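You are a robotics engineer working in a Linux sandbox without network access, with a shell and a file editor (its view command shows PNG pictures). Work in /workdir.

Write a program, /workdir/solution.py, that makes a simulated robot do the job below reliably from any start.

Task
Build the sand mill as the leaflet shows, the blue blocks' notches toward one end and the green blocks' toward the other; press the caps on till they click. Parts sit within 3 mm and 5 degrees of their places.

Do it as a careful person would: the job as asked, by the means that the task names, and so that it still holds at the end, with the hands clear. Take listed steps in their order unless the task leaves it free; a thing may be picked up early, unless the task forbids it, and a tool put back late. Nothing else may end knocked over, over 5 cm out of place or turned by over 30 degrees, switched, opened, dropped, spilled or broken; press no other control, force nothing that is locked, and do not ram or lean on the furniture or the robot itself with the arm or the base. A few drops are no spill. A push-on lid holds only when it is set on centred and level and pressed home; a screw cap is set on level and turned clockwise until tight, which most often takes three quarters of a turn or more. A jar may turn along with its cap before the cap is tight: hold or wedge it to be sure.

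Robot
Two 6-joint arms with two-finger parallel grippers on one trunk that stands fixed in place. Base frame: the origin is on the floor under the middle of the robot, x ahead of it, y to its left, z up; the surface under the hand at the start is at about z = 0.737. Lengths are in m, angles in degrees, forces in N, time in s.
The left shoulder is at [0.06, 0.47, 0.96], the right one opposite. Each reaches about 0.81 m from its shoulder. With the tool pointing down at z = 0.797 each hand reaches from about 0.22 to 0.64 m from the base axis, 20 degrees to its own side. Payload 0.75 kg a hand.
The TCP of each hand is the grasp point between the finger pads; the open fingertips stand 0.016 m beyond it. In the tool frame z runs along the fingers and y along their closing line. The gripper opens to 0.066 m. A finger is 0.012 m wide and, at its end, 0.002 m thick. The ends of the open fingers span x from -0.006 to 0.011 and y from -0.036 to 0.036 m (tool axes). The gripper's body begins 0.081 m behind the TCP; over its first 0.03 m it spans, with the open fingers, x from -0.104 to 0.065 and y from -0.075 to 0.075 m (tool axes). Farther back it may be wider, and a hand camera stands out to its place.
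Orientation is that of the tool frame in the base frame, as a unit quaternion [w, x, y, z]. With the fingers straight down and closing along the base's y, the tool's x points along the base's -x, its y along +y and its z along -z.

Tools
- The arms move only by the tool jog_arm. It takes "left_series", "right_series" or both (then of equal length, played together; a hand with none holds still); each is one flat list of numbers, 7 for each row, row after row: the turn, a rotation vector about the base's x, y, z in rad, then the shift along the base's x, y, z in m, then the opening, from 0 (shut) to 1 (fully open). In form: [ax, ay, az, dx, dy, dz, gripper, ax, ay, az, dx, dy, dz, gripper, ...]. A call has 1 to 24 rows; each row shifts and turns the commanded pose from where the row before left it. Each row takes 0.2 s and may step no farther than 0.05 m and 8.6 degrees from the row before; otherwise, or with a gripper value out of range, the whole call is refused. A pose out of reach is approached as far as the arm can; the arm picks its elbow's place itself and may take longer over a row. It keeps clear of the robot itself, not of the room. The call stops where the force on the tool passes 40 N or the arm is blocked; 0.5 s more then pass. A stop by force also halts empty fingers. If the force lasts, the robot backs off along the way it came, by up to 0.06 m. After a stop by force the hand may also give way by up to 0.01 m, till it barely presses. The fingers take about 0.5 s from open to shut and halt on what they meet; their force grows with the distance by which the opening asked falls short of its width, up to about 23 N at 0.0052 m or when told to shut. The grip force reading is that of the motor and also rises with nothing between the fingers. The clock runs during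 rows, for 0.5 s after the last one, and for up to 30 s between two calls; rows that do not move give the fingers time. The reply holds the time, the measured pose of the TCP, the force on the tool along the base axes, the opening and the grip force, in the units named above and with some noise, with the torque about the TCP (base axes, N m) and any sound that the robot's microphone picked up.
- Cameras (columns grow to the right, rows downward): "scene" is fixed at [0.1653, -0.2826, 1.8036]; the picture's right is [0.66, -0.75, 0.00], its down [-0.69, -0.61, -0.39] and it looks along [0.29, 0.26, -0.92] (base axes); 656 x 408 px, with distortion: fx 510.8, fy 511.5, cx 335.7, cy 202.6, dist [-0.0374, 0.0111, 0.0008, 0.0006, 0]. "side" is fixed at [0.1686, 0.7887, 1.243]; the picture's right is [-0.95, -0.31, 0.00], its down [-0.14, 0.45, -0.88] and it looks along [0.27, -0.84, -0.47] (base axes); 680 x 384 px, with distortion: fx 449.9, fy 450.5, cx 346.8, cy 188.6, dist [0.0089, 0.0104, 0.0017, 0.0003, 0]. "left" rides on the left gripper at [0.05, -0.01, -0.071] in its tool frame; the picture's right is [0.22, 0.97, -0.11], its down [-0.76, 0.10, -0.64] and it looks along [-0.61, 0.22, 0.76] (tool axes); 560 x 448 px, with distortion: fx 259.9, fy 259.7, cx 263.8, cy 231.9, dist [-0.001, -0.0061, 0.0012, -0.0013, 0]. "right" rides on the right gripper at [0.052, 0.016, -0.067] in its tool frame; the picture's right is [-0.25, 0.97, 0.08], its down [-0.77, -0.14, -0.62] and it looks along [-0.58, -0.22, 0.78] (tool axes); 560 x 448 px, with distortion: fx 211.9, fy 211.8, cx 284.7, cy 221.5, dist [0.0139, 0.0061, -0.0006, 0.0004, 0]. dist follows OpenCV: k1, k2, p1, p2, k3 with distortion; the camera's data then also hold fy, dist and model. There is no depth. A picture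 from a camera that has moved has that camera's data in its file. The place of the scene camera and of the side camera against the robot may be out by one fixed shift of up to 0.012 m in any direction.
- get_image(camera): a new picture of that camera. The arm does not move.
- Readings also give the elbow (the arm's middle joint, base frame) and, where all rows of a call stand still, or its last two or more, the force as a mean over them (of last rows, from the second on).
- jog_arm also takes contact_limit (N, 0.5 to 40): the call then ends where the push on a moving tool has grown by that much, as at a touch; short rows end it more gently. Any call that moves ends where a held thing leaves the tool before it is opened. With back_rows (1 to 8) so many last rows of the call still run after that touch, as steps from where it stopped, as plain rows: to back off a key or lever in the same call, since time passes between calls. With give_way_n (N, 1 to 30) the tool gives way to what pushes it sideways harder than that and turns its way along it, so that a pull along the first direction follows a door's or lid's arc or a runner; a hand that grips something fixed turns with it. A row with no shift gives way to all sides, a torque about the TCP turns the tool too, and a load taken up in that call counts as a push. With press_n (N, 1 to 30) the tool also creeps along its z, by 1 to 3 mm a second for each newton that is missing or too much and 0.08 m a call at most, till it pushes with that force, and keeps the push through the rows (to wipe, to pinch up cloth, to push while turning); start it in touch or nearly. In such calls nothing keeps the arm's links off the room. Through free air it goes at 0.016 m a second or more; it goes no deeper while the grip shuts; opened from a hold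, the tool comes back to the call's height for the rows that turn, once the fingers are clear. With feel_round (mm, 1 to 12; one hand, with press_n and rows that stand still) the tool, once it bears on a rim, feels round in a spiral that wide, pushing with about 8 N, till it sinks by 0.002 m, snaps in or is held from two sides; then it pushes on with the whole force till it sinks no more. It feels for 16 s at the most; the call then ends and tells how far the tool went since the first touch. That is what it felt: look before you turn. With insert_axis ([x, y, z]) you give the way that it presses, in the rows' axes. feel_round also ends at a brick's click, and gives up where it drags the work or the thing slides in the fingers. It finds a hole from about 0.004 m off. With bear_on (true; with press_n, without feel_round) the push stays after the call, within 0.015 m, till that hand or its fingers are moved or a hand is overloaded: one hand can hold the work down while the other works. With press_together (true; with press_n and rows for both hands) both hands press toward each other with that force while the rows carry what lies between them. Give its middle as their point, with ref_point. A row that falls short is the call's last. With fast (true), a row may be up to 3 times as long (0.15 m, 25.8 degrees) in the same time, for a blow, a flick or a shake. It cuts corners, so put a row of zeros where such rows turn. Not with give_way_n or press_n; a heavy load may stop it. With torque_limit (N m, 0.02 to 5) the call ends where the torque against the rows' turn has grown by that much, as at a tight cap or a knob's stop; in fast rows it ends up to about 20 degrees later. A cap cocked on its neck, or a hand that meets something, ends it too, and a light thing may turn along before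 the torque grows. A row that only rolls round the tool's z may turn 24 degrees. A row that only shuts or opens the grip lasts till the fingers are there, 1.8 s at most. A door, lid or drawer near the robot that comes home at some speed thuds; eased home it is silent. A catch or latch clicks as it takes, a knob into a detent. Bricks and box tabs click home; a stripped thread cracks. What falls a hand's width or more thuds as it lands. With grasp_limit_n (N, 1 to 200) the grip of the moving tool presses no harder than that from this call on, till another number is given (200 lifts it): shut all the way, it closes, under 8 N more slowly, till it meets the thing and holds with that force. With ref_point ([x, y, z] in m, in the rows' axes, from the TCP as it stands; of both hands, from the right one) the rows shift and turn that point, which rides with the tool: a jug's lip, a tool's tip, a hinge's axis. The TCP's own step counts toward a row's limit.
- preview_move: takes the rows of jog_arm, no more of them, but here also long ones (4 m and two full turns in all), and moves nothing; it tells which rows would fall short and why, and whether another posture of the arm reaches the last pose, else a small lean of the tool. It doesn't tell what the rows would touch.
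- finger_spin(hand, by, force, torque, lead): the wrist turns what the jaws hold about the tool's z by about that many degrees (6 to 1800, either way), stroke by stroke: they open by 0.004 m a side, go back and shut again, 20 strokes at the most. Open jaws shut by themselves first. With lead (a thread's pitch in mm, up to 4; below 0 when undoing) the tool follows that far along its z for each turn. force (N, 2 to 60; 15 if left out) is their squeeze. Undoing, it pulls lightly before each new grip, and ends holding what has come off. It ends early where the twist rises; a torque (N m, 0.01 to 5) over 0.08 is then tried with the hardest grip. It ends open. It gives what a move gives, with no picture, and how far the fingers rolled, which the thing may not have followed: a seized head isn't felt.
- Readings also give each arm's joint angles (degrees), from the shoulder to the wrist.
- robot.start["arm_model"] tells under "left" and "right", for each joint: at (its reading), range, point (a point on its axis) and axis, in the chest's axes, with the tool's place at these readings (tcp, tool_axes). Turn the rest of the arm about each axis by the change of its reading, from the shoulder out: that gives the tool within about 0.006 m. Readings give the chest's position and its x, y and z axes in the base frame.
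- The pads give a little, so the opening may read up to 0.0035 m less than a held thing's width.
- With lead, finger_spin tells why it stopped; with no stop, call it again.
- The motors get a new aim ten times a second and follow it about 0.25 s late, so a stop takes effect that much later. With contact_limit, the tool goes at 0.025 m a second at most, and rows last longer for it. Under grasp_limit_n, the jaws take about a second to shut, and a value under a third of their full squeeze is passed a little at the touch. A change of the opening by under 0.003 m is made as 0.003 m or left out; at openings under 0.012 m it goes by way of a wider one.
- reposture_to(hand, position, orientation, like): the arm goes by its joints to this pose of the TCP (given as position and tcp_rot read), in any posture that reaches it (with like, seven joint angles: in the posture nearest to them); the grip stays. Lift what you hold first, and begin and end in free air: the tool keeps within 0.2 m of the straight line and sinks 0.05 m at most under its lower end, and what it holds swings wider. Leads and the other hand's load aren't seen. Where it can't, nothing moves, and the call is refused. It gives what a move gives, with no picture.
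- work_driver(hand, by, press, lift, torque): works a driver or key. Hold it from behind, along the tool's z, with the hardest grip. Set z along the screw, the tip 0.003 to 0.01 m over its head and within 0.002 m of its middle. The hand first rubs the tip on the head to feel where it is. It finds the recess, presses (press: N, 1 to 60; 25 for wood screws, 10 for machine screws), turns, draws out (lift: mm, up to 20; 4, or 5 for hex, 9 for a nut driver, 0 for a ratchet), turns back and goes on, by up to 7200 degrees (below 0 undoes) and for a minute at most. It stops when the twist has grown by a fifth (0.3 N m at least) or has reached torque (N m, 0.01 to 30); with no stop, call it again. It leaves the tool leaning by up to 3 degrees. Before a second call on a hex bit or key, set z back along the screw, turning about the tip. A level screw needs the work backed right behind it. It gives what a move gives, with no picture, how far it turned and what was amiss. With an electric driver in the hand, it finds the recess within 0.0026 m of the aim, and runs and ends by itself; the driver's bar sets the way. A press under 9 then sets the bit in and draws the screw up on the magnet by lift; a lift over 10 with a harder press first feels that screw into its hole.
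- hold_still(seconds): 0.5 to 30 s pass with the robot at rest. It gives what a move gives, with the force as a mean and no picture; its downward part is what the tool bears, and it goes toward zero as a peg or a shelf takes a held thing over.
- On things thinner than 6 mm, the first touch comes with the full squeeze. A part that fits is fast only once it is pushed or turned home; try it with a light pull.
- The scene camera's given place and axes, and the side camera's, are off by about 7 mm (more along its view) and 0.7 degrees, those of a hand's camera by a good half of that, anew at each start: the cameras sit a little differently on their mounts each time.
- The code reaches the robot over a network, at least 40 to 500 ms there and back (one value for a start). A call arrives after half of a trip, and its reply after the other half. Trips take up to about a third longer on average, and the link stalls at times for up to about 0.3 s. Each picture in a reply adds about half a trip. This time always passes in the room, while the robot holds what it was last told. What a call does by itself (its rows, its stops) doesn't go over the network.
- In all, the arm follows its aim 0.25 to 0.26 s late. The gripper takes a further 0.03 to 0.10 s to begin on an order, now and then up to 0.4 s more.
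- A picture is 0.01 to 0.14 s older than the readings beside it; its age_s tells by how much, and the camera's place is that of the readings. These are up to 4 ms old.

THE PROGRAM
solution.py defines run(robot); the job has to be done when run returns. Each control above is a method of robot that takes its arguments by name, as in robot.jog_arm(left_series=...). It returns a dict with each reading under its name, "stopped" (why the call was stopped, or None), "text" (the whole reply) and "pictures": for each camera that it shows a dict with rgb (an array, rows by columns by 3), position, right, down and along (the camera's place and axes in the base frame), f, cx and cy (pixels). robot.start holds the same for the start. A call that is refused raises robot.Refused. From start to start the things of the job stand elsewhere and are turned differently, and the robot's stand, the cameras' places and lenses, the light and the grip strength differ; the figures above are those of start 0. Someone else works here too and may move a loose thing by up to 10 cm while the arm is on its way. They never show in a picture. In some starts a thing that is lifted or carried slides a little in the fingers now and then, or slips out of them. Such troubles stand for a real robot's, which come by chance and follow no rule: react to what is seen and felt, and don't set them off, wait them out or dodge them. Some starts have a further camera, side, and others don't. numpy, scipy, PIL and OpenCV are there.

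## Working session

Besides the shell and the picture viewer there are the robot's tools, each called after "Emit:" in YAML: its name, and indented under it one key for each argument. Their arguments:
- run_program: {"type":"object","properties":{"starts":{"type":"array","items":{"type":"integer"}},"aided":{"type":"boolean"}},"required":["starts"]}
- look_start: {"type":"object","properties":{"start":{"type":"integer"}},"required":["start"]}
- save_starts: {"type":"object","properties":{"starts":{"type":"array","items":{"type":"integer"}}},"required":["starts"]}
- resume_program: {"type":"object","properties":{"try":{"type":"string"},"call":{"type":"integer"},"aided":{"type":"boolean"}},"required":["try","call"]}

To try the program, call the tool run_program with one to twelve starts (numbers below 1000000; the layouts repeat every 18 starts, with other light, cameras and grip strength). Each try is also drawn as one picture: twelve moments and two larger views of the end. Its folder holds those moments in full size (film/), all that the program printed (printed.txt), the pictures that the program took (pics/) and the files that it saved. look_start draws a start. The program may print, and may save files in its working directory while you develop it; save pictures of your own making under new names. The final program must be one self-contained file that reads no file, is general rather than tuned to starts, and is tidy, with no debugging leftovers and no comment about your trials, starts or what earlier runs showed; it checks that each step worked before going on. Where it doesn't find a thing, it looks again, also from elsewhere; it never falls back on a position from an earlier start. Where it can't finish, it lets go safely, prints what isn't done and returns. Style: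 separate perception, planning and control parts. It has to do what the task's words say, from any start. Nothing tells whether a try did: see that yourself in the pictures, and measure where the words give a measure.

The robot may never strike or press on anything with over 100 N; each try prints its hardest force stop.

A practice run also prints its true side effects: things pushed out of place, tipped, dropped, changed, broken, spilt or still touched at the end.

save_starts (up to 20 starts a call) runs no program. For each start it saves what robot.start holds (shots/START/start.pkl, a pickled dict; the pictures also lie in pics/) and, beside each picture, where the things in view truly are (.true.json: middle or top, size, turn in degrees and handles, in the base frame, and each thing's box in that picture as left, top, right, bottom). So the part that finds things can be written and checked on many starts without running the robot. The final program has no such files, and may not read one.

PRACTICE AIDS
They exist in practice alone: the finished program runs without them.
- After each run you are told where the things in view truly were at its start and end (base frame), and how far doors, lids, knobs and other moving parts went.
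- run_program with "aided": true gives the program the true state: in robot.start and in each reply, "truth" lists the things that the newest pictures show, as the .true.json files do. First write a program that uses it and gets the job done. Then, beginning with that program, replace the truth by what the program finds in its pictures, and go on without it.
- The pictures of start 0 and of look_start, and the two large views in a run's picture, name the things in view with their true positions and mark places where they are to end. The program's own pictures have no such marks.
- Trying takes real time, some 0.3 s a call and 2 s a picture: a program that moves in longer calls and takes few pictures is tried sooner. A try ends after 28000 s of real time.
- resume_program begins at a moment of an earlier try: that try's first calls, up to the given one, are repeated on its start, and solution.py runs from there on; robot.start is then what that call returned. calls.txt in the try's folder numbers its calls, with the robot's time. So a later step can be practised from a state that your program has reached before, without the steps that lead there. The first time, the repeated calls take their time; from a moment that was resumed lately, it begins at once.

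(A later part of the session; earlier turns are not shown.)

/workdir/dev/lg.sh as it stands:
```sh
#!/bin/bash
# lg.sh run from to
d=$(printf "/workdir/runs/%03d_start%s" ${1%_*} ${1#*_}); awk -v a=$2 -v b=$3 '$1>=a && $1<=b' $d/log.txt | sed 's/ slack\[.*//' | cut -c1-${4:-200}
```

```bash
cd /workdir && cat src/22_kinds* src/55_planner* dev/hooks.py dev/ed.py dev/load.py dev/ov.py
```

```text
# =====================================================================================
# Models: how each kind of part may stand, be held and be seated
# =====================================================================================

class Grasp:
    """The fingers pinch a spot (mm) across the y of the part's axes, which may be turned to a bearing and rolled.

    The tool is pitched from straight down toward x. It may come leaning sideways; the part then tips into line with it.
    In a snug grasp a finger goes into a notch.
    """

    def __init__(self, spot, width, pitch, flipped, bearing=0, roll=0, lean=0, cost=0.0, snug=False):
        self.spot, self.width, self.lean, self.snug = np.array(spot) * MM, width * MM, lean * DEG, snug
        self.axes = turn(2, bearing * DEG) @ turn(0, roll * DEG)
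        self.rotation = turn(1, (180 - pitch) * DEG) @ turn(2, np.pi * flipped)
        self.cost = cost + (pitch / 70) ** 2 + abs(lean) / 4

    def tool(self, scale, coming=False):
        """The tool's pose in the part's frame."""
        rotation = self.axes @ turn(0, self.lean * coming) @ self.rotation
        return pose(rotation, self.spot * scale - rotation @ PINCH)

    def opening(self, scale):
        return min(self.width * scale + (6 if self.snug else 14 + 20 * abs(self.lean)) * MM, FULL_OPENING)

    def as_held(self, hold, scale):
        """The grasp as it has turned out, with the part at this pose of the tool's frame."""
        actual, tool = copy.copy(self), inverse(hold)
        actual.axes, actual.rotation, actual.spot = np.eye(3), tool[:3, :3], carry(tool, PINCH[None])[0] / scale
        return actual


def fan(spot, width, pitches, **details):
    return [Grasp(spot, width, pitch, flipped, **details) for pitch in pitches for flipped in (0, 1)]


def block_grasps(height):
    """Across the thickness; a block that lies flat is taken between its notch and its end, or across its height."""
    grasps = []
    for depth, shallow in ((16, 0.0), (8, 0.8)):
        grasps += fan((0, 0, height - depth), 20, (-45, -30, -15, 0, 15, 30, 45), cost=shallow)
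        for sign, x in itertools.product(SIGNS, (32, 48)):
            pitches = sign * np.array([0, 15, 30, 40, 48, 56, 65])
            grasps += fan((-sign * x, 0, height - depth), 20, pitches, cost=shallow + (x / 45) ** 2)
    for sign in SIGNS:
        grasps += fan((-sign * 45, 0, 14), 20, (sign * 135, sign * 150), cost=5.0)
    for (x, pitch), lean in itertools.product(((0, 0), (0, -25), (0, 25), (48, -40), (-48, 40)), (-40, -30, -15, 15, 30, 40)):
        grasps += fan((x, 0, height - 16), 20, (pitch,), lean=lean, cost=(x / 45) ** 2)
    in_notch = (32, 2, 2.5), (45, 2, 2.5), (58, 3, 3), (70, 4, 3.5), (90, 4.5, 1.5), (108, 8.5, 1)
    for sign, (pitch, y, depth) in itertools.product(SIGNS, in_notch):
        grasps += fan((41.55, -sign * y, height - depth), 41.9, (sign * pitch,), bearing=90, cost=12.0, snug=True)
    if height * MM < FULL_OPENING:
        for roll, x in itertools.product((-90, 90), (-45, 0, 45)):
            grasps += fan((x, -roll / 60, height / 2), height, (-45, -20, 0, 20, 45), roll=roll, cost=6.0 + abs(x) / 45)
    return grasps


def bridge_grasps():
    grasps = fan((0, POST_Y, 22), 20, (-20, -10, 0, 10, 20))
    for sign in SIGNS:
        grasps += fan((-sign * 42, POST_Y, 22), 20, sign * np.array([0, 15, 30, 45, 60, 135, 150]), cost=1.0)
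    return grasps + fan((22, 0, 29), 12, range(-60, 61, 15), bearing=90, cost=0.5)


def wheel_grasps(radius):
    return [Grasp((0, 0, radius), 36, pitch, 0) for pitch in range(-30, 31, 6)]


def hopper_grasps():
    return (fan((0, 0, 42), 55, range(-45, 46, 15)) + fan((0, 26, 42), 3, range(-45, 46, 15), cost=1.0)
            + fan((0, 0, 30), 55, (-130, -120, -110)) + fan((0, 14, 4), 28, (135, 150), bearing=-90))


def spins(axis, count):
    return pose(turn(axis, np.arange(count) * 2 * np.pi / count))


class Kind:
    """A kind of part. Symmetries map it onto itself.

    Stances are the ways it rests over the table's origin; from each, one grasp can turn it into an earlier one.
    """

    def __init__(self, name, shape, paint, count, symmetries, grasps, height=0, tumbles=()):
        self.name, self.shape, self.paint, self.count = name, shape, paint, count
        self.symmetries, self.grasps = symmetries, grasps
        self.stances = [pose(None, height * MM * UP)]
        for axis, angle in tumbles:
            rotation = turn(axis, angle * DEG)
            self.stances.append(pose(rotation, -(shape.corners @ rotation[2]).min() * UP))

    def yaws(self, stance, step):
        """The different turns that the part can have in a stance, by steps of so many degrees."""
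        upward = self.stances[stance][2, :3]
        repeats = np.sum(upward @ self.symmetries[:, :3, :3] @ upward > 0.9999)
        return np.arange(0, 360 / repeats, step) * DEG

    def coat(self):
        """Some points just under the surface where that has the part's own colour."""
        coloured = Shape([solid for solid in self.shape.solids if solid.paint == self.paint])
        points = np.argwhere(abs(coloured.field + 2 * MM) <= 1.01 * MM) * coloured.CELL + coloured.low - coloured.RANGE
        return np.random.default_rng(0).permutation(points)[:200]


WHEEL_SPINS = (spins(1, 72)[:, None] @ spins(2, 2)).reshape(-1, 4, 4)
BLOCK_TUMBLES = ((0, 90), (0, -90), (1, 90), (1, -90), (0, 180))
BASE = Kind("base", base_shape(), WOOD, 1, spins(2, 2), [
    grasp for x, y in POSTS for bearing in range(0, 360, 20)
    for grasp in fan((x, y, 45), 10, (45, 60), bearing=bearing)])
BLUE_BLOCK = Kind("blue block", block_shape(BLUE_HEIGHT, BLUE), BLUE, 2, spins(2, 1),
                  block_grasps(BLUE_HEIGHT), tumbles=BLOCK_TUMBLES)
GREEN_BLOCK = Kind("green block", block_shape(GREEN_HEIGHT, GREEN), GREEN, 2, spins(2, 1),
                   block_grasps(GREEN_HEIGHT), tumbles=BLOCK_TUMBLES)
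RED_WHEEL = Kind("red wheel", wheel_shape(40, RED), RED, 1, WHEEL_SPINS,
                 wheel_grasps(31), 52, ((0, 0), (0, 40)))
YELLOW_WHEEL = Kind("yellow wheel", wheel_shape(30, YELLOW), YELLOW, 1, WHEEL_SPINS,
                    wheel_grasps(21), 52, ((0, 0), (0, 41)))
BRIDGE = Kind("bridge", bridge_shape(), WHITE, 1, spins(2, 2), bridge_grasps(), tumbles=((0, 90), (1, 90), (0, 180)))
CAP = Kind("cap", cap_shape(), PURPLE, 4, spins(2, 36), fan((0, 0, 9.5), 18, (0, 15, 30, 40, 45, 50, 65, 135, 150)),
           tumbles=((1, 90), (0, 180)))
HOPPER = Kind("hopper", hopper_shape(), ORANGE, 1, spins(2, 2), hopper_grasps(), tumbles=((1, 60), (0, 180), (0, 90)))
WHEEL_REST = Kind("wheel rest", rest_shape(), BROWN, 1, spins(2, 1), [])
WHEELS, BLOCKS = (RED_WHEEL, YELLOW_WHEEL), (BLUE_BLOCK, GREEN_BLOCK)
KINDS = (BASE, BLUE_BLOCK, GREEN_BLOCK, BRIDGE, HOPPER, WHEEL_REST, RED_WHEEL, YELLOW_WHEEL, CAP)


class Seat:
    """A part's place in the frame of the mill's base, and the height at which it first meets the mill (mm)."""

    def __init__(self, kind, position, entry, yaw=0):
        self.kind, self.position, self.yaw = kind, np.array(position) * MM, yaw * DEG
        self.travel = (entry - position[2]) * MM
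        self.rise = (POST_TOP + (28 if kind in WHEELS else 18) - position[2]) * MM

    def pose(self, scale):
        return pose(turn(2, self.yaw), self.position * scale)


BLUE_TOP = PLATE_TOP + BLUE_HEIGHT
GREEN_TOP = BLUE_TOP + GREEN_HEIGHT
BRIDGE_TOP = GREEN_TOP + BRIDGE_HEIGHT
LEAFLET = (
    [Seat(BLUE_BLOCK, (0, sign * POST_Y, PLATE_TOP), POST_TOP) for sign in SIGNS]
    + [Seat(RED_WHEEL, (NOTCH_X, 0, BLUE_TOP - NOTCH_DEPTH + AXLE_RADIUS), BLUE_TOP + AXLE_RADIUS)]
    + [Seat(GREEN_BLOCK, (0, sign * POST_Y, BLUE_TOP), POST_TOP, 180) for sign in SIGNS]
    + [Seat(YELLOW_WHEEL, (-NOTCH_X, 0, GREEN_TOP - NOTCH_DEPTH + AXLE_RADIUS), GREEN_TOP + AXLE_RADIUS),
       Seat(BRIDGE, (0, 0, GREEN_TOP), POST_TOP)]
    + [Seat(CAP, (x, y, BRIDGE_TOP), POST_TOP) for x, y in POSTS]
    + [Seat(HOPPER, (0, 0, BRIDGE_TOP - SPIGOT), BRIDGE_TOP)])


class Part(Body):
    """A part is held, at its seat in the mill, in one of its stances on the table, or (stance None) lies anyhow."""

    def __init__(self, kind, frame, size, stance=0):
        super().__init__(kind.shape, frame, size)
        self.kind, self.stance, self.seat = kind, stance, None
        self.fast = kind is not CAP    # a cap is fast only once it has clicked


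# =====================================================================================
# Planning: what to do next
# =====================================================================================

class Planner:
    """Chooses each transfer from the scene as it is now."""

    def __init__(self, world):
        self.world = world
        self.siting_steps = 8
        self.doubts = {kind: np.zeros((2, len(kind.grasps))) for kind in KINDS}    # for each hand and grasp

    def note_failure(self, transfer):
        self.doubts[transfer.part.kind][transfer.choice] += 1.5

    def _clearing(self, part, keep_clear=()):
        return plan_clearing(self.world, part, keep_clear, self.doubts[part.kind])

    def _siting(self):
        """A step toward having the base where both arms can work on it."""
        world = self.world
        site, in_way = plan_site(world)
        if in_way:
            return self._clearing(in_way[0], [world.work_space(frame) for frame in slide(world.base.frame, site, 4)])
        return None if site is world.base.frame else plan_drag(world, site, self.doubts[BASE])

    def _options(self, seat):
        world = self.world
        if self.siting_steps:
            transfer = self._siting()
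            self.siting_steps = self.siting_steps - 1 if transfer else 0
            yield transfer
        movable = [part for part in world.loose() if part.kind.grasps]
        parts = [world.seated(seat)] if world.seated(seat) else [part for part in movable if part.kind is seat.kind]
        yield from (self._clearing(part) for part in movable if in_the_way(world, part) and [part] != parts)
        yield plan_fitting(world, seat, parts, self.doubts[seat.kind])
        for part in (part for part in parts if not part.seat):
            yield self._clearing(part, [part])
            for other in movable:
                if other is not part and part.distance(other.place(other.shape.skin)).min() < 45 * MM:
                    yield self._clearing(other, [world.work_space(world.standing(BASE, 0, heading(part.frame), part.middle))])

    def next_transfer(self, seat):
        return next(filter(None, self._options(seat)), None)


# ---- development recorder ----
import pickle as _pk, time as _time, traceback as _tb, os as _os
np.set_printoptions(precision=1,suppress=True,linewidth=200); _U=np.r_[[1/DEG]*3,[1000]*3]
ALLTRUTH={}; _LOG=[]; _SNAPS=[]
def log(*a): _LOG.append('%4d %5.0f '%(REC.n,REC.clock)+' '.join(str(x) for x in a))
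def _snap(W):
    P=W.parts
    return dict(n=REC.n,size=W.size.values,level=W.level.values,fixed=dict(W.fixed_cameras),
        parts=[(KINDS.index(p.kind),p.frame,p.stance,LEAFLET.index(p.seat) if p.seat else None) for p in P],
        arms=[dict(errors=a.errors.values,slack=a.slack,mount=a.mount,angles=a.angles,opening=a.opening,hold=a.hold,load=P.index(a.load) if a.load in P else None) for a in W.arms])
class _Rec:
    def __init__(s, robot):
        s.r=robot; s.start=robot.start; s.Refused=robot.Refused; s.log=[]; s.n=0; s.clock=0; s.truth={}; s.last=robot.start
    def __getattr__(s, name):
        def call(**kw):
            try: o=getattr(s.r,name)(**kw)
            except s.Refused as e:
                s.log.append((name,kw,str(e))); print('REFUSED',name,e); raise
            s.n+=1; s.clock=o.get('clock',s.clock)
            k=dict(o)
            if 'pictures' in o: k['pictures']={c:{**p,'rgb':None} for c,p in o['pictures'].items()}
            s.log.append((name,kw,k))
            if name!='get_image':
                s.last=o; s.truth={}
                odd=[l for l in o['text'].split('\n') if l and not l.startswith(('clock','left_','right_','chest','left joints','right joints','hardest','stops so far'))]
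                if odd: log('   ##',odd)
            else:
                o['pictures'][kw['camera']]['n']=s.n
                for t in o.get('truth') or []: s.truth[(t['name'],tuple(t['centre']))]=t
                for n in {t['name'] for t in s.truth.values()}: ALLTRUTH[n]=[t for t in s.truth.values() if t['name']==n]
            return o
        return call
_TN={'base':'mill base','blue block':'blue side block','green block':'green side block','cap':'post cap','bridge':'mill bridge','hopper':'sand hopper','red wheel':'red paddle wheel','yellow wheel':'yellow paddle wheel','wheel rest':'wheel rest'}
def _err(p):
    T=ALLTRUTH.get(_TN[p.kind.name])
    if not T: return ''
    t=min(T,key=lambda t:norm(p.middle-t['centre'])); y=wrap(heading(p.frame)/DEG-t['yaw']-180*(p.kind is GREEN_BLOCK),360 if p.kind in BLOCKS else 180)
    return 'e%s'%((p.middle-t['centre'])*1000)+('' if p.kind in (CAP,)+WHEELS else '%.1f'%y)
def _wrap(cls,name,before=None,after=None):
    f=getattr(cls,name) if cls else globals()[name]
    def g(*a,**k):
        c=before(*a,**k) if before else None
        r=f(*a,**k)
        if after: after(c,r,*a,**k)
        return r
    if cls: setattr(cls,name,g)
    else: globals()[name]=g
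def _view_after(c,v,W,camera,picture): v.n=picture.get('n'); v.name=camera
_wrap(World,'view',None,_view_after)
def _track_before(W,views,parts,*a,**k):
    s=_snap(W); _SNAPS.append(dict(s,views=[(v.name,v.n) for v in views],which=[W.parts.index(p) for p in parts],a=a,k=k)); return s
def _track_after(s,r,W,views,parts,*a,**k):
    t=[]
    for p in parts:
        H=[i for i,x in enumerate(W.arms) if x.load is p]
        d=twist_between(s['arms'][H[0]]['hold'],W.arms[H[0]].hold)*_U if H else twist_between(s['parts'][W.parts.index(p)][1],p.frame)*_U
        t.append('%s %s d%s %s'%(p.kind.name[:3],'/'.join('%d'%(100*m) for m in r[p]),d if H or p.seat else d[2:5],_err(p)))
    log('  see',''.join(v.name[0] for v in views),*t,*['slack%s'%(x.slack*_U)[3:] for x in W.arms if x is views[0].arm])
_wrap(World,'track',_track_before,_track_after)
def _h(h,*a,**k):
    t=h.transfer; log('TRANSFER',t.part.kind.name,t.arm.name,'seat' if t.seat else 'table','cost %.1f'%t.cost,'from',t.part.frame[:2,3]*1000,'to',t.goal[:2,3]*1000,'spot',t.grasp.spot*1000,'tilt %d'%(np.arccos(-(t.goal@t.grasp.tool(1))[2,2])/DEG),'lean %d'%(t.grasp.lean/DEG))
_wrap(Handling,'__init__',None,lambda c,r,h,*a,**k:_h(h))
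for _n in ('seize','release','carry_over','align','press','put_down','insert','back_out','set_aside','lay_down','push_home'):
    if hasattr(Handling,_n): _wrap(Handling,_n,lambda h,*a,_n=_n,**k:(log(' '+_n),_SNAPS.append(dict(_snap(h.world),step=_n))))
def _glide_after(c,r,crew,arm,tool,*a,**k): log('  glide z%.0f miss'%(tool[2,3]*1000),twist_between(arm.tool(),tool)*_U,'F',np.array(REC.last[arm.name+'_force']))
_wrap(Crew,'glide',None,_glide_after)
_wrap(Drive,'settle',lambda *a,**k:REC.n,lambda c,r,d,target,point,*a,**k:log('  settle',REC.n-c,miss_at(d.arm.tool(),target,point)*_U))
_wrap(Drive,'bear_down',None,lambda c,r,d,an,pt,f:log('  bear %.0f moved'%f[-1],twist_between(d.arm.tool(an),d.arm.tool())*_U,'F',np.array(REC.last[d.arm.name+'_force'])))
_wrap(Drive,'grip',None,lambda c,r,d,o,**k:log('  grip %.1f -> %.1f'%(o*1000,d.arm.opening*1000)))
_wrap(Crew,'__init__',None,lambda c,r,crew,*a:globals().update(CREW=crew))
def _find_before(crew,kind): log('FIND',kind.name); _SNAPS.append(dict(_snap(crew.world),step='find'))
_wrap(Crew,'find',_find_before,lambda c,r,crew,kind:log(' found',r,*([crew.world.parts[-1].stance,'seated' if crew.world.parts[-1].seat else '',crew.world.parts[-1].middle*1000,_err(crew.world.parts[-1])] if r else []),'TRUE',[(t['centre'],t['yaw'],t['tilt']) for t in ALLTRUTH.get(_TN[kind.name],[])]))
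_wrap(World,'rediscover',lambda W,kind,views,hints:_SNAPS.append(dict(_snap(W),step='rediscover',kind=KINDS.index(kind),hints=list(hints),old=[(v.name,v.n,v.frame,[b.frame for b in v.robot]) for v in views])))
_wrap(Crew,'survey',None,lambda c,r,crew:log('survey',len(crew.world.parts),'scale %.3f'%crew.world.scale,list(crew.world.fixed_cameras)))
def _setback(s,*a): Exception.__init__(s,*a); log('!!SETBACK',*a)
Setback.__init__=_setback
_run=run
def run(robot):
    global REC
    REC=_Rec(robot)
    try: _run(REC)
    except Exception: print(_tb.format_exc()[-200:]); log(_tb.format_exc())
    finally:
        T=CREW.world.table
        with open('rec.pkl','wb') as f: _pk.dump((dict(robot.start),REC.log,BUILD),f)
        with open('snaps.pkl','wb') as f: _pk.dump((_SNAPS+[dict(_snap(CREW.world),step='end')],T and T.__dict__),f)
        with open('log.txt','w') as f: f.write(__import__('re').sub(r'\[ +','[',__import__('re').sub(r'(?<=[\d.])  +',' ','\n'.join(_LOG)))+'\n')
        print('cpu',round(_time.process_time()),'pics',sum(l[0]=='get_image' for l in REC.log),'calls',REC.n,'setbacks',sum('!!SET' in l for l in _LOG))
import re
def sub(f,a,b,n=1):
    p='/workdir/'+(f if '/' in f else 'src/'+[x for x in __import__('os').listdir('/workdir/src') if x.startswith(f)][0]); s=open(p).read()
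    assert s.count(a)>=1 and (n==0 or s.count(a)==n),(f,s.count(a),a); open(p,'w').write(s.replace(a,b))
def redef(f,name,new,cls=None):
    """replace a def/class (by name; optional class) with new text"""
    p='/workdir/src/'+[x for x in __import__('os').listdir('/workdir/src') if x.startswith(f)][0]; s=open(p).read()
    import ast; t=ast.parse(s); pool=t.body if cls is None else [c for c in t.body if getattr(c,'name','')==cls][0].body
    N=[n for n in pool if getattr(n,'name','')==name] or [n for c in t.body if isinstance(c,ast.ClassDef) for n in c.body if getattr(n,'name','')==name]
    assert len(N)==1,(name,len(N)); n=N[0]; L=s.split('\n'); a=min([n.lineno]+[d.lineno for d in n.decorator_list])-1
    if new.strip(): L[a:n.end_lineno]=new.strip('\n').split('\n')
    else:
        while a and not L[a-1].strip(): a-=1
        del L[a:n.end_lineno]
    open(p,'w').write('\n'.join(L))
import sys,os,json,pickle,glob,time
for f in sorted(glob.glob('/workdir/src/*.py'))+['/workdir/dev/common.py']: exec(compile(open(f).read(),f,'exec'))
np.set_printoptions(precision=2,suppress=True,linewidth=170); U=np.r_[[1/DEG]*3,[1000]*3]
KN={'mill base':BASE,'blue side block':BLUE_BLOCK,'green side block':GREEN_BLOCK,'post cap':CAP,'mill bridge':BRIDGE,'sand hopper':HOPPER,'red paddle wheel':RED_WHEEL,'yellow paddle wheel':YELLOW_WHEEL,'wheel rest':WHEEL_REST}
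def record(d):
    start,log,build=pickle.load(open(d+'/rec.pkl','rb'))
    F=sorted((f for f in glob.glob(d+'/pics/*.png') if '/000_' not in f),key=lambda f:int(os.path.basename(f).split('_')[0])); k=0
    for name,kw,o in log:
        if name=='get_image': o['pictures'][kw['camera']]['file']=F[k]; k+=1
    return start,log,build
def pic(p): return {**p,'rgb':cv2.imread(p['file'])[:,:,::-1]}
def rundir(s):
    if '/' in str(s): return s
    if '_' in str(s): a,b=s.split('_'); return '/workdir/runs/%03d_start%s'%(int(a),b)
    return sorted(glob.glob(f'/workdir/runs/*_start{s}'))[-1]
class Replay:
    Refused=ValueError
    def __init__(s,d): s.start,s.log,_=record(d); s.n=0
    def __getattr__(s,name):
        def call(**kw):
            n,k,o=s.log[s.n]; s.n+=1; assert n==name and k.get('camera')==kw.get('camera'),(s.n,n,name)
            return {'pictures':{c:pic(p) for c,p in o['pictures'].items()}} if name=='get_image' else o
        return call
class Run:
    def __init__(s,d):
        s.d=rundir(d); s.start,s.log,_=record(s.d); s.snaps,s.table=pickle.load(open(s.d+'/snaps.pkl','rb'))
    def world(s,n,seen=None):
        """state at the last snapshot at or before call n"""
        q=[q for q in s.snaps if q['n']<=n and (seen is None or ('views' in q)==seen)]; q=[x for x in q if x['n']==q[-1]['n']][0 if seen else -1]
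        W=World(s.start); W.size.values=q['size']; W.level.values=q['level']; W.fixed_cameras=q['fixed']; W.table=TableMap.__new__(TableMap); W.table.__dict__=s.table
        for k,f,st,se in q['parts']:
            p=Part(KINDS[k],f,W.size,st); p.seat=None if se is None else LEAFLET[se]; W.parts.append(p)
        for a,x in zip(W.arms,q['arms']):
            a.errors.values=x['errors']; a.slack,a.mount,a.angles,a.opening,a.hold=[x[k] for k in('slack','mount','angles','opening','hold')]; a.load=None if x['load'] is None else W.parts[x['load']]
            a.lens.frame=a.mount; a.lens.clear=1-a.lens.covered(a.hand(pose(),FULL_OPENING)[:2],5)
        V=[W.view(c,pic(s.log[m-1][2]['pictures'][c])) for c,m in q.get('views',[])]
        return W,V,q
    def img(s,n):
        o=s.log[n-1]; return cv2.imread(o[2]['pictures'][o[1]['camera']]['file'])
exec(open('/workdir/dev/load.py').read())
# ov.py run zoom crop n...
R=Run(sys.argv[1]); k=int(sys.argv[2]); c=int(sys.argv[3]); ims=[]
for n in map(int,sys.argv[4:]):
    W,V,q=R.world(n,True); P=[W.parts[i] for i in q['which']]; r=W.track(V,P,*q['a'],**q['k']); print(q['n'],{p.kind.name:np.round(m,2) for p,m in r.items()})
    for v in V:
        O=[Outline(v,p,W.parts,4) for p in P]; [o.search(2) for o in O]
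        if c:
            ctr=v.project(P[0].middle[None])[0]; x,y=np.clip(ctr-c/2,0,v.size-c).astype(int); ims.append(draw(v,O,k)[y*k:(y+c)*k,x*k:(x+c)*k])
        else: ims.append(draw(v,O,k))
mont(ims,min(len(ims),max(1,1400//ims[0].shape[1])),'/workdir/out/a.png')
```

```bash
cd /workdir && cat src/50_planning*
```

```text
# =====================================================================================
# Planning: free paths
# =====================================================================================

TIGHT, ROOMY, FREE = 2.5 * MM, 16 * MM, 28 * MM


def clearances(bodies, obstacles):
    """For bodies with stacks of poses, the least gap at each pose. Fingertips may come closer than the rest."""
    least = np.full(len(bodies[0].frame), Shape.RANGE)
    for body in bodies:
        reach = norm(body.shape.high - body.shape.low) * body.scale / 2 + FREE
        middles, tips = body.middle, (body.shape in FINGERS) * (body.shape.skin[:, 2] > -15 * MM)
        skin = body.place(body.shape.skin)
        for obstacle in obstacles:
            near = obstacle.rough_distance(middles) < reach
            if near.any():
                gaps = obstacle.distance(skin[near])
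                least[near] = np.minimum(least[near], (gaps + tips * np.minimum(2.5 * gaps, 9 * MM)).min(1))
    return least


def folds(arm, angles):
    """For each posture, whether the hand would come too near its own arm."""
    frames = arm.frames(angles)
    corners = np.vstack([solid.corners for solid in PALM.solids[:-1]])
    return np.minimum(*(shape.distance(carry(inverse(frames[link]) @ frames[-1], corners)).min(-1)
                        for shape, link in ((UPPER_ARM, 1), (FOREARM, 2)))) < 12 * MM


def strain(angles):
    """How awkward postures are to work in; infinite where they leave no room to correct."""
    _, shoulder, elbow, roll, bend, spin = np.moveaxis(angles / DEG, -1, 0)
    excess = np.array([(55 - elbow) / 27, (40 - bend) / 26, (bend - 102) / 18, (abs(roll) - 85) / 80,
                       (abs(spin) - 143) / 22, (shoulder - 50) / 19.3]).clip(0)
    return np.where(np.all(excess < 1, 0), 5 * np.sum(excess ** 2, 0), np.inf)


def surroundings(world, *without):
    return [world.table] + [part for part in world.parts if part not in without]


def line(arm, tool, offset, spacing=15 * MM):
    """Joint angles along a straight shift of the tool."""
    return arm.solve(shifted(tool, np.linspace(0, offset, int(norm(offset) / spacing) + 2)))


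def passable(arm, path):
    """A path as far as the arm can follow it."""
    return path[np.logical_and.accumulate(np.isfinite(path).all(1) & ~folds(arm, np.nan_to_num(path)))]


def plan_path(world, arm, goal):
    """Waypoints that take an arm and its load to a posture, clear of everything; None if there are none."""
    obstacles = surroundings(world, arm.load) + world.other(arm).bodies()
    ends = np.array([arm.angles, goal])

    def gaps(angles):
        load = [arm.load.at(arm.tool(angles) @ arm.hold)] if arm.load else []
        return clearances(arm.bodies(angles) + load, obstacles)

    def spans(route):
        tools = arm.tool(np.array(route))
        return norm(np.diff(tools[:, :3, 3], axis=0)) + 0.08 * norm(np.diff(route, axis=0))

    def clear(route, wanted):
        marks = np.append(0, np.cumsum(spans(route)))
        for spacing in (80 * MM, 12 * MM):
            along = np.linspace(0, marks[-1], int(marks[-1] / spacing) + 3)
            angles = np.column_stack([np.interp(along, marks, joint) for joint in np.transpose(route)])
            near_ends = np.minimum(end_gaps[0] + 0.2 * along, end_gaps[1] + 0.2 * along[::-1]) - 4 * MM
            if np.any(gaps(angles) < np.minimum(wanted, near_ends)) or folds(arm, angles[1:]).any():
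                return False
        return True

    end_gaps = gaps(ends)
    raised = [[[]] + [[angles] for height in (0.04, 0.1, 0.17, 0.25)
                      for angles in (arm.solve(shifted(arm.tool(end), height * UP)), end - (0, 2 * height, 0, 0, 0, 0))
                      if np.isfinite(angles).all()] for end in ends]
    vias = [first + last for first in raised[0] for last in raised[1]]
    vias += [first + [arm.park] + last for first in raised[0][::2] for last in raised[1][::2]]
    scatter = np.random.default_rng(0).normal((0, -15, 0, 0, 0, 0), (20, 20, 20, 20, 20, 30), (60, 2, 6)) * DEG
    vias += [list((ends + each).clip(JOINT_LOW + 0.15, JOINT_HIGH - 0.15)) for each in scatter]
    routes = sorted(([ends[0], *via, goal] for via in vias), key=lambda route: spans(route).sum())
    return next((route[1:] for wanted in (FREE, ROOMY) for route in routes if clear(route, wanted)), None)


def way_out(arm, tool, opening, obstacles, least=TIGHT):
    """The straight way on which the open hand best leaves a place, and its smallest gaps summed up as a cost."""
    back = -tool[:3, 2]
    best, cheapest = None, np.inf
    for direction in (back, unit(back + UP), UP, unit(back * (1, 1, 0.3)))[:1 if back[2] > 0.98 else 4]:
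        path = passable(arm, line(arm, tool, 180 * MM * direction))
        if len(path) < 4:
            continue
        gaps = clearances(arm.bodies(path[:6], opening), obstacles)
        if gaps.min() >= least and gaps[3:].max() < FREE and len(path) > 6:
            gaps = np.append(gaps, clearances(arm.bodies(path[6:], opening), obstacles))
        end = 3 + np.minimum(gaps[3:], FREE).argmax()
        cost = 0.2 * crowding(gaps[1:end + 1].clip(TIGHT)).sum() + 3 * max(0.0, 1 - gaps[end] / FREE)
        if gaps[:end + 1].min() >= least and gaps[end] >= ROOMY and cost < cheapest - 0.1:
            best, cheapest = path[:end + 1], cost
        if cheapest < 0.6:
            break
    return best, cheapest


# =====================================================================================
# Planning: how to hold a part
# =====================================================================================

LIFT = 35 * MM


class Holds:
    """The ways to take a part from, or leave it at, any of some poses, by a straight rise or descent.

    Costs are indexed by pose, arm, grasp and symmetry; each is checked in full only when it matters.
    """

    def __init__(self, world, part, frames, rise, taking, grasps=None):
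        self.world, self.part, self.frames, self.rise = world, part, np.array(frames), rise
        self.grasps = grasps = grasps or part.kind.grasps
        self.openings = np.array([grasp.opening(world.scale) for grasp in grasps])
        grips = np.array([grasp.tool(world.scale, taking) for grasp in grasps])
        self.tools = self.frames[:, None, None] @ (part.kind.symmetries @ grips[:, None])
        self.reach = np.stack([reach_costs(arm, self.tools, rise, world.table) for arm in world.arms], 1)
        self.reach += np.array([[grasp.cost / 2] for grasp in grasps])
        self.costs = self.reach + (1.0 if len(frames) > 1 else 0.3)
        for hand, arm in enumerate(world.arms * (len(frames) == 1)):
            grasp, symmetry = np.nonzero(np.isfinite(self.reach[0, hand]))
            gaps = clearances(arm.hand(self.tools[0, grasp, symmetry], self.openings[grasp]), surroundings(world, part))
            self.costs[0, hand, grasp, symmetry] += 1.3 * crowding(gaps)
        self.least = self.costs.min(-1)
        self.ways = {}

    def best(self, *index):
        return (*index, self.costs[index].argmin())

    def checked(self, *index):
        """Whether the best symmetry for a pose, arm and grasp has been checked; if not, it is now."""
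        choice = self.best(*index)
        if choice in self.ways:
            return True
        self.ways[choice], cost = self._check(*choice)
        self.costs[choice] = self.reach[choice] + cost
        self.least[index] = self.costs[index].min()
        return False

    def _check(self, place, hand, grasp, symmetry):
        arm, tool, opening = self.world.arms[hand], self.tools[place, grasp, symmetry], self.openings[grasp]
        others = surroundings(self.world, self.part)
        everything = others if self.grasps[grasp].snug else others + [self.part.at(self.frames[place])]
        column = line(arm, tool, self.rise * UP, 20 * MM)
        if not np.isfinite(strain(column)).all() or folds(arm, column).any():
            return None, np.inf
        if clearances(arm.bodies(column[:1], opening), everything)[0] < TIGHT:
            return None, np.inf
        gap = clearances(arm.bodies(column, opening), others).min()
        way, cost = way_out(arm, tool, opening, everything) if gap >= TIGHT else (None, np.inf)
        return way, cost + crowding(gap)


def crowding(gap):
    return np.where(gap < TIGHT, np.inf, (12 * MM / np.maximum(gap, TIGHT)) ** 2)


def reach_costs(arm, tools, rise, table):
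    """How awkward it is for an arm to take these tool poses over the table and to rise from them."""
    costs = np.full(tools.shape[:-2], np.inf)
    wrists = tools[..., :3, 3] - JOINT_LINKS[5, 2] * tools[..., :3, 2]
    likely = (tools[..., 2, 2] < -0.25) & (norm(wrists - arm.shoulder[:3, 3]) < 0.62)
    costs[likely] = np.maximum(*(strain(arm.solve(shifted(tools[likely], height * UP))) for height in (0, rise)))
    low = np.isfinite(costs) & (tools[..., 2, 2] > -0.9)
    costs[low] += np.where(table.distance(carry(tools[low], PALM.corners)).min(1) > 8 * MM, 0.0, np.inf)
    return costs


class Transfer:
    """An arm takes a part with a grasp and sets it down at a place, which may be a seat."""

    def __init__(self, start, end, place, hand, grasp, cost):
        self.world, self.part, self.choice = start.world, start.part, (hand, grasp)
        self.arm, self.grasp = self.world.arms[hand], self.part.kind.grasps[grasp]
        taking = start.best(0, hand, grasp)
        self.symmetry = self.part.kind.symmetries[taking[-1]]
        self.way_in, self.lift = start.ways[taking][::-1], start.rise
        self.cost, self.seat = cost, None
        self._aim(end, end.best(place, hand, grasp))

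    def _aim(self, end, leaving):
        self.place, self.rise = end.frames[leaving[0]], end.rise
        self.end_symmetry = self.part.kind.symmetries[leaving[-1]]

    @property
    def goal(self):
        return (self.world.seat_frame(self.seat) if self.seat else self.place) @ self.end_symmetry

    def redirect(self, frames, place_costs, rise):
        """Choose among these places anew, for the part as it now sits in the fingers. False if none will do."""
        end = Holds(self.world, self.part, frames, rise, False, [self.grasp.as_held(self.arm.hold, self.world.scale)])
        hand = self.choice[0]
        while np.isfinite(end.least[:, hand]).any():
            place = np.argmin(end.least[:, hand, 0] + place_costs)
            if end.checked(place, hand, 0):
                self._aim(end, end.best(place, hand, 0))
                return True
        return False


def cheapest_chain(legs, grasp_costs=0.0, place_costs=0.0, patience=600):
    """The first transfer of the cheapest way along legs, each a pair of Holds; many poses may be offered for one stop."""
    def at(holds, place):
        return place if len(holds.frames) > 1 else 0

    def options(place):
        return [sum(holds.least[at(holds, place)] for holds in leg) + extra for leg, extra in zip(legs, (grasp_costs, 0.0))]

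    totals = np.array([sum(costs.min() for costs in options(place)) for place in range(len(legs[0][1].frames))])
    for _ in range(patience if len(totals) else 0):
        place = np.argmin(totals + place_costs)
        if not np.isfinite(totals[place]):
            break
        picks = [np.unravel_index(costs.argmin(), costs.shape) for costs in options(place)]
        links = sorted(((holds, pick) for leg, pick in zip(legs, picks) for holds in leg), key=lambda link: len(link[0].frames))
        if all(holds.checked(at(holds, place), *pick) for holds, pick in links):
            return Transfer(*legs[0], place, *picks[0], (totals + place_costs)[place])
        totals[place] = sum(costs.min() for costs in options(place))
    return None


def in_the_way(world, part):
    """Whether a loose part takes up room that the mill needs."""
    return Body(TOWER, world.base.frame, world.size).distance(part.place(part.shape.skin)).min() < 4 * MM


def where_it_lies(world, part):
    rise = LIFT + 30 * MM * (part.kind in WHEELS)
    if in_the_way(world, part):
        rise = world.base.place(TOWER.corners)[:, 2].max() + 15 * MM - part.place(part.shape.corners)[:, 2].min()
    return Holds(world, part, [part.frame], max(rise, LIFT), taking=True)


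def clearings(world, part, stance, keep_clear=()):
    """Poses on the table in which a part would have room, and what speaks against each."""
    spots = np.mgrid[0.25:0.62:0.04, -0.50:0.51:0.04].reshape(2, -1).T
    frames = np.concatenate([world.standing(part.kind, stance, yaw, spots) for yaw in part.kind.yaws(stance, 20)])
    frames = frames[world.table.from_edge(part.at(frames).place(part.shape.outline)).min(1) > 30 * MM]
    gaps = clearances([part.at(frames)], [*surroundings(world, part)[1:], world.work_space(), *keep_clear])
    frames = frames[gaps > FREE]
    return frames, 4 * norm(frames[:, :3, 3] - part.frame[:3, 3]) + 40 * (Shape.RANGE - gaps[gaps > FREE])


def table_stances(kind):
    return range(kind in WHEELS, len(kind.stances))


def plan_fitting(world, seat, parts, grasp_costs=0.0, regrasp_cost=5.0):
    """The next transfer of one of the parts toward a seat: straight there, or first to where it can be taken better."""
    ends = [(where_it_lies(world, part), Holds(world, part, [world.seat_frame(seat)], seat.rise * world.scale, taking=False))
            for part in parts]
    found = [transfer for leg in ends if (transfer := cheapest_chain([leg], grasp_costs))]
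    for transfer in found:
        transfer.seat = seat
    if not any(transfer.cost < regrasp_cost + 5 or seat.kind not in BLOCKS for transfer in found):
        for start, end in ends:
            frames, costs = clearings(world, start.part, table_stances(seat.kind)[0])
            leave, take = (Holds(world, start.part, frames, LIFT, taking) for taking in (False, True))
            found.append(cheapest_chain([(start, leave), (take, end)], grasp_costs, costs + regrasp_cost))
    return min(filter(None, found), key=lambda transfer: transfer.cost, default=None)


def plan_clearing(world, part, keep_clear=(), grasp_costs=0.0):
    """A transfer to a free and handy place: upright, or else so that the next can bring the part nearer to that."""
    kind, start = part.kind, where_it_lies(world, part)
    for stance in table_stances(kind):
        frames, costs = clearings(world, part, stance, keep_clear)
        costs += 20 * abs(norm(frames[:, :2, 3] - world.nearer_arm(part).shoulder[:2, 3]) - 0.33)
        legs = [(start, Holds(world, part, frames, LIFT, taking=False))]
        onward = [grasp for grasp in kind.grasps
                  if any((rest @ grasp.tool(1.0))[2, 2] < -0.3 for rest in kind.stances[table_stances(kind)[0]:stance])]
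        if onward:
            legs.append((Holds(world, part, frames, LIFT, True, onward),))
        if transfer := cheapest_chain(legs, grasp_costs, costs):
            return transfer
    return None


# =====================================================================================
# Planning: where to build
# =====================================================================================

def building_costs(world, sites):
    """How awkward the whole build would be with the base at each of these poses."""
    costs = np.zeros(len(sites))
    for index, seat in enumerate(LEAFLET):
        kind, arm = seat.kind, world.nearer_arm(*world.of_kind(seat.kind))
        mill = [world.base.at(pose())] + [Body(each.kind.shape, each.pose(world.scale), world.size) for each in LEAFLET[:index]]
        grips, openings, prices = map(np.array, zip(*((grasp.tool(world.scale), grasp.opening(world.scale), grasp.cost)
                                                      for grasp in kind.grasps)))
        tools = seat.pose(world.scale) @ kind.symmetries[::3 if kind is CAP else 1] @ grips[:, None]
        grasp, symmetry = np.nonzero(tools[..., 2, 2] < -0.25)
        tools = tools[grasp, symmetry]
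        prices = prices[grasp] + crowding(clearances(arm.hand(tools, openings[grasp]), mill))
        least = np.full(len(sites), prices.min() + 10).clip(0, 40)
        for choice in np.argsort(prices)[:60]:
            hopeful = (least > prices[choice]) & (costs < costs.min() + 20)
            reach = reach_costs(arm, sites[hopeful] @ tools[choice], seat.rise * world.scale, world.table)
            least[hopeful] = np.minimum(least[hopeful], prices[choice] + reach)
        costs += least
    return costs


def slide(start, end, count=12):
    return twisted(start, np.linspace(0, twist_between(start, end), count))


def plan_site(world):
    """Where the base had best stand, and the loose parts that are in its way there."""
    base = world.base
    spots = np.mgrid[0.27:0.53:0.025, -0.25:0.08:0.025].reshape(2, -1).T
    sites = np.concatenate([world.standing(BASE, 0, heading(base.frame) + yaw * DEG, spots) for yaw in range(-90, 90, 15)])
    fixed = [part for part in world.parts if part.kind in WHEELS + (WHEEL_REST,)]
    loose = [part for part in world.parts if part is not base and part not in fixed]
    sites = sites[world.table.from_edge(base.at(sites).place(base.shape.outline)).min(1) > 25 * MM]
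    sites = np.concatenate([[base.frame], sites[clearances([base.at(sites)], fixed) > FREE]])
    moves = twist_between(base.frame, sites)
    costs = building_costs(world, sites) + 6 * norm(moves[:, 3:]) + 0.5 * norm(moves[:, :3])
    best, least = (base.frame, []), costs[0] - 3
    for index in np.argsort(costs):
        if costs[index] >= least:
            break
        swept = [base.at(slide(base.frame, sites[index]))]
        gaps = {part: clearances(swept, [part]) for part in fixed + loose}
        in_way = [part for part, gap in gaps.items() if gap.min() < min(14 * MM, gap[0] - 2 * MM) or gap[-1] < 20 * MM]
        if costs[index] + 2 * len(in_way) < least and not set(in_way) & set(fixed):
            best, least = (sites[index], in_way), costs[index] + 2 * len(in_way)
    return best


def plan_drag(world, site, grasp_costs):
    """A transfer that slides the base by one of its posts to a site, or as far toward it as one grip can."""
    base = world.base
    for share in (1.0, 0.6, 0.3):
        goal = twisted(base.frame, share * twist_between(base.frame, site))
        leg = [Holds(world, base, [frame], 0.0, taking=False) for frame in (base.frame, goal)]
        for holds in leg:
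            holds.costs[..., 1:] = np.inf
            holds.least = holds.costs.min(-1)
        tools = slide(base.frame, goal)[:, None] @ np.array([grasp.tool(world.scale) for grasp in BASE.grasps])
        paths = np.array([arm.solve(tools) for arm in world.arms])
        smooth = abs(np.diff(paths, axis=1)).max((1, 3)) < 25 * DEG
        transfer = cheapest_chain([leg], np.where(smooth, strain(paths).max(1) + grasp_costs, np.inf))
        if transfer:
            return transfer
    return None


# =====================================================================================
# Planning: where to look from
# =====================================================================================

def plan_viewpoint(world, arm, focus, points, screens, elevation, distance=0.19, other_eyes=(), keep_clear=()):
    """A posture from which a hand's camera sees points around a focus, past some screens and unlike other eyes."""
    grid = np.meshgrid(distance + np.array([-0.02, 0.03, 0.09, 0.17]), np.arange(10, 80, 15) * DEG,
                       np.arange(0, 360, 15) * DEG, np.arange(0, 360, 30) * DEG)
    far, high, around, roll = (values.ravel() for values in grid)
    sights = np.column_stack([np.cos(high) * np.cos(around), np.cos(high) * np.sin(around), np.sin(high)])
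    postures = arm.solve(arm.aim_camera(focus + far[:, None] * sights, focus, roll))
    costs = (strain(postures) + ((far - distance) / 0.09) ** 2 + ((high / DEG - elevation) / 25) ** 2
             + 0.3 * np.nan_to_num(norm(postures - arm.angles)) + sum(3 * (sights @ unit(eye - focus)) ** 4 for eye in other_eyes))
    lens, best, least = copy.copy(arm.lens), None, np.inf
    for index in np.argsort(costs)[:600]:
        if costs[index] >= least - 0.5:
            break
        angles = postures[index][None]
        lens.frame = arm.tool(angles[0]) @ arm.mount
        rays = points - lens.frame[:3, 3]
        seen = lens.shows(lens.project(points)) & (trace(screens, lens.frame[:3, 3], unit(rays))[0] > norm(rays))
        cost = costs[index] + 6 * (1 - seen.mean())
        if cost < least and not folds(arm, angles[0]):
            if clearances(arm.bodies(angles, FULL_OPENING), [*surroundings(world), *screens, *keep_clear])[0] > FREE + 8 * MM:
                best, least = angles[0], cost
    return best
```

```bash
cd /workdir && export OMP_NUM_THREADS=1 OPENBLAS_NUM_THREADS=1; dev/lg.sh 18_117 375 470 190 | head -60; python3 dev/ov.py 18_117 1 0 397 420
```

```text
 376 643 settle 2 [-0.6 0.1 0.3 0.4 0.1 0.4]
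 378 643 see rl red 89/63 d[0.1 0.3 0.1 0.1 -0. 0. ] e[0.6 -1.5 0.5] bas 90/89 d[-0. -0. 0.1] e[0.3 -2.5 -2. ]0.5
 379 645 glide z856 miss [-0.4 0.2 0.2 -0.2 -1. -1. ] F [0. 1.8 2.3]
 381 645 see rl red 86/59 d[-0.3 0.2 -0.1 -0.1 0.1 0. ] e[0.1 -1.8 0. ] bas 90/92 d[-0. 0.2 0. ] e[0.6 -2.5 -2. ]0.5
 382 646 glide z852 miss [-0.1 0.1 0.1 -0.2 -1.3 -2.3] F [1.2 1.6 7. ]
 382 646 release
 383 648 grip 51.8 -> 52.2
 386 650 see rl red 62/70 d[0.1 0.3 0.8] e[0.8 -0. -0.3] bas 76/91 d[0. -0.4 0.1] e[0.1 -2.3 -2. ]0.5
 388 650 TRANSFER green block right seat cost 1.2 from [455.1 -68.2] to [242.3 -84. ] spot [0. 0. 62.] tilt 0 lean 0
 388 650 seize
 392 665 see r gre 96 d[0.2 -0.2 0. ] e[0.9 -0.2 -0.5]-0.0
 393 667 glide z823 miss [-0.3 0.1 -0.1 0.7 0.9 -1. ] F [1.5 0.5 3.3]
 394 667 see r gre 97 d[0. 0.1 -0.3] e[1. -0.6 -0.6]0.0
 394 667 settle 0 [-0.3 0.1 -0. 0.9 0.5 -0.9]
 395 668 grip 0.0 -> 20.6
 396 670 glide z858 miss [0.3 -0. 0.1 0. 1.5 4.8] F [2. 1.6 -6.4]
 396 670 insert
 397 670 see r gre 12 d[0.4 -0.9 -0.4 -0.7 0.4 7.3] e[1.8 -1.3 12.7]0.4
 397 670 see r gre 36 d[0. 1.7 0.2 0.3 0.2 4.2] e[1.9 -8.7 16.9]-0.2
 397 670 see r gre 18 d[0.4 4.3 -0.1 5.7 0.2 2.1] e[1. 7.9 17.9]0.0
 397 670 see r gre 19 d[0.3 1.8 -0.6 -0.4 -0. 2. ] e[2.1 -15.3 21.8]0.7
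 397 670 see r gre 20 d[0.7 -1. 0.1 -0.1 0. -0.1] e[0.6 11.7 24. ]-0.3
 397 670 see r gre 16 d[0.4 -0.8 -0.7 -0. -0.1 0.7] e[2.1 -18.7 26. ]1.0
 397 670 see r gre 1 d[0.8 2.5 -0.7 2.5 0. -0.4] e[0.5 17.6 26.5]0.1
 397 670 see r gre 11 d[-0.5 0.1 -0.3 0.7 -0.3 0.6] e[1.9 -22.4 31.6]-0.9
 397 670 see r gre 4 d[0.7 0.8 -0.5 -0.5 0.3 0.4] e[0.5 19.4 31.8]-0.5
 397 670 see r gre 18 d[-0.5 2.4 -0.2 -1.5 -0.3 -2.2] e[2.4 -27.9 44.2]-2.8
 397 670 see r gre 0 d[0.3 0.4 -0.1 0.4 0.2 -0. ] e[-0.3 23.3 40.6]-0.9
 397 670 carry_over
 402 686 see rl gre 64/43 d[1.3 5.3 0.2 7.1 -1.3 6.4] e[1.1 5.6 9.2]0.3
 402 686 see rl gre 22/13 d[0.2 -1.5 -0.5 -0.1 -0.4 0.7] e[0.5 16.9 14.1]1.1
 402 686 see rl gre 84/57 d[0.8 -4.7 -0.1 -4.8 -0.5 9.8] e[0.1 2.2 5.1]0.4
 404 686 see rl gre 85/65 d[0.3 0.6 0.1 1.2 -0.9 2.6] e[0.6 1.4 2.7]0.4 bas 80/67 d[0. -0.6 0.4] e[-0.6 -2. -1.9]0.5
 405 688 glide z1045 miss [0.8 0.3 0.3 -0.8 2.5 1.2] F [4. 9.1 2.6]
 405 688 align
 410 693 settle 5 [-0.3 0. 0. -0.6 0.5 0.5]
 412 693 see rl gre 48/32 d[1.2 6.8 0.6 8.9 -0.9 -1.8] e[1.7 6.7 2.6]-0.9 bas 83/60 d[-0.1 -0.1 0.5] e[-0.7 -1.4 -1.9]0.5
 416 698 settle 4 [0.3 -0.1 0. 0.6 0.4 0.2]
 418 698 see rl gre 38/37 d[0.7 5.2 -0.2 7.7 -1.3 -1.7] e[1.9 6.8 3.1]-1.0 bas 85/61 d[-0.1 0.3 0.3] e[-0.4 -1.2 -1.9]0.4
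 420 701 settle 2 [0.7 0.2 0. -0.2 0.1 -0.2]
 422 701 see rl gre 40/36 d[0.7 2.9 -0. 4.6 -0.8 -1.5] e[2.4 8. 1.7]-0.6 bas 84/63 d[0.1 0.1 0. ] e[-0.2 -1.2 -1.9]0.4
 423 702 settle 1 [0.8 0.1 0.3 -0.3 0.2 -0.2]
 425 702 see rl gre 34/30 d[0.6 2.5 -0.1 4.3 -1.2 -1.4] e[2.9 8.1 1.9]-1.7 bas 83/65 d[-0. 0.3 0.1] e[0.1 -1.1 -1.9]0.4
 426 704 glide z1035 miss [0. 0.1 0.1 -1.5 0.8 -1.3] F [4.9 6.4 3.5]
 428 704 see rl gre 34/28 d[0.6 1.3 -0.3 1.3 -0.9 -1.4] e[2.6 11. 1.5]-1.5 bas 81/60 d[0. -0.1 -0.1] e[-0.1 -1.2 -1.9]0.4
 429 706 glide z1014 miss [-2.3 1. 0.3 -2.5 -0.3 -15.3] F [2.7 0.4 12.9]
 431 706 see rl gre 30/25 d[0.5 1.6 -0.5 3. -0.6 -1.6] e[2.7 13.3 -0.5]-2.4 bas 82/69 d[-0.2 -0.1 -0.1] e[-0.2 -1.3 -1.9]0.3
 432 707 glide z1034 miss [-0. 0.2 0.1 -1.3 -1.1 1.7] F [-5.6 -7.1 -4.8]
 432 707 align
 438 713 settle 6 [0.4 -0.2 -0.1 0.6 -0.1 2.9]
 440 713 see rl gre 34/21 d[0.4 0.9 -0.3 1.8 -0.5 -0.8] e[2.8 12.2 0.1]-2.4 bas 85/59 d[-0. -0.2 0.2] e[-0.4 -1.1 -1.9]0.3
 443 716 settle 3 [0.6 0.4 0.1 -0.4 -0. 0.3]
 445 716 see rl gre 33/23 d[0.2 1.1 -0.1 1.8 -0.3 -1.2] e[3.8 10.6 0.9]-2.7 bas 80/44 d[0.1 0.2 -0.1] e[-0.2 -1.2 -1.9]0.3
 450 722 settle 5 [0.1 0.3 0.1 -0.2 0.3 -0. ]
 452 722 see rl gre 31/22 d[0.1 1.4 -0.2 0.9 0.1 -0.5] e[3. 11.2 1. ]-2.5 bas 78/53 d[0. -0.1 -0. ] e[-0.3 -1.2 -1.9]0.3
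 455 725 settle 3 [0.4 -0.2 -0.2 0.8 -0.2 -0.5]
 457 725 see rl gre 26/17 d[-0.3 1.3 0.2 2.3 0.4 -0.4] e[2.9 10.3 0.6]-2.4 bas 82/41 d[-0. 0. 0.2] e[-0.3 -0.9 -1.9]0.3
 457 725 !!SETBACK the green block isn't where it was
 457 725 back_out
 457 725 set_aside
397 {'green block': array([0.17])}
418 {'green block': array([0.41, 0.36]), 'base': array([0.86, 0.62])}
```

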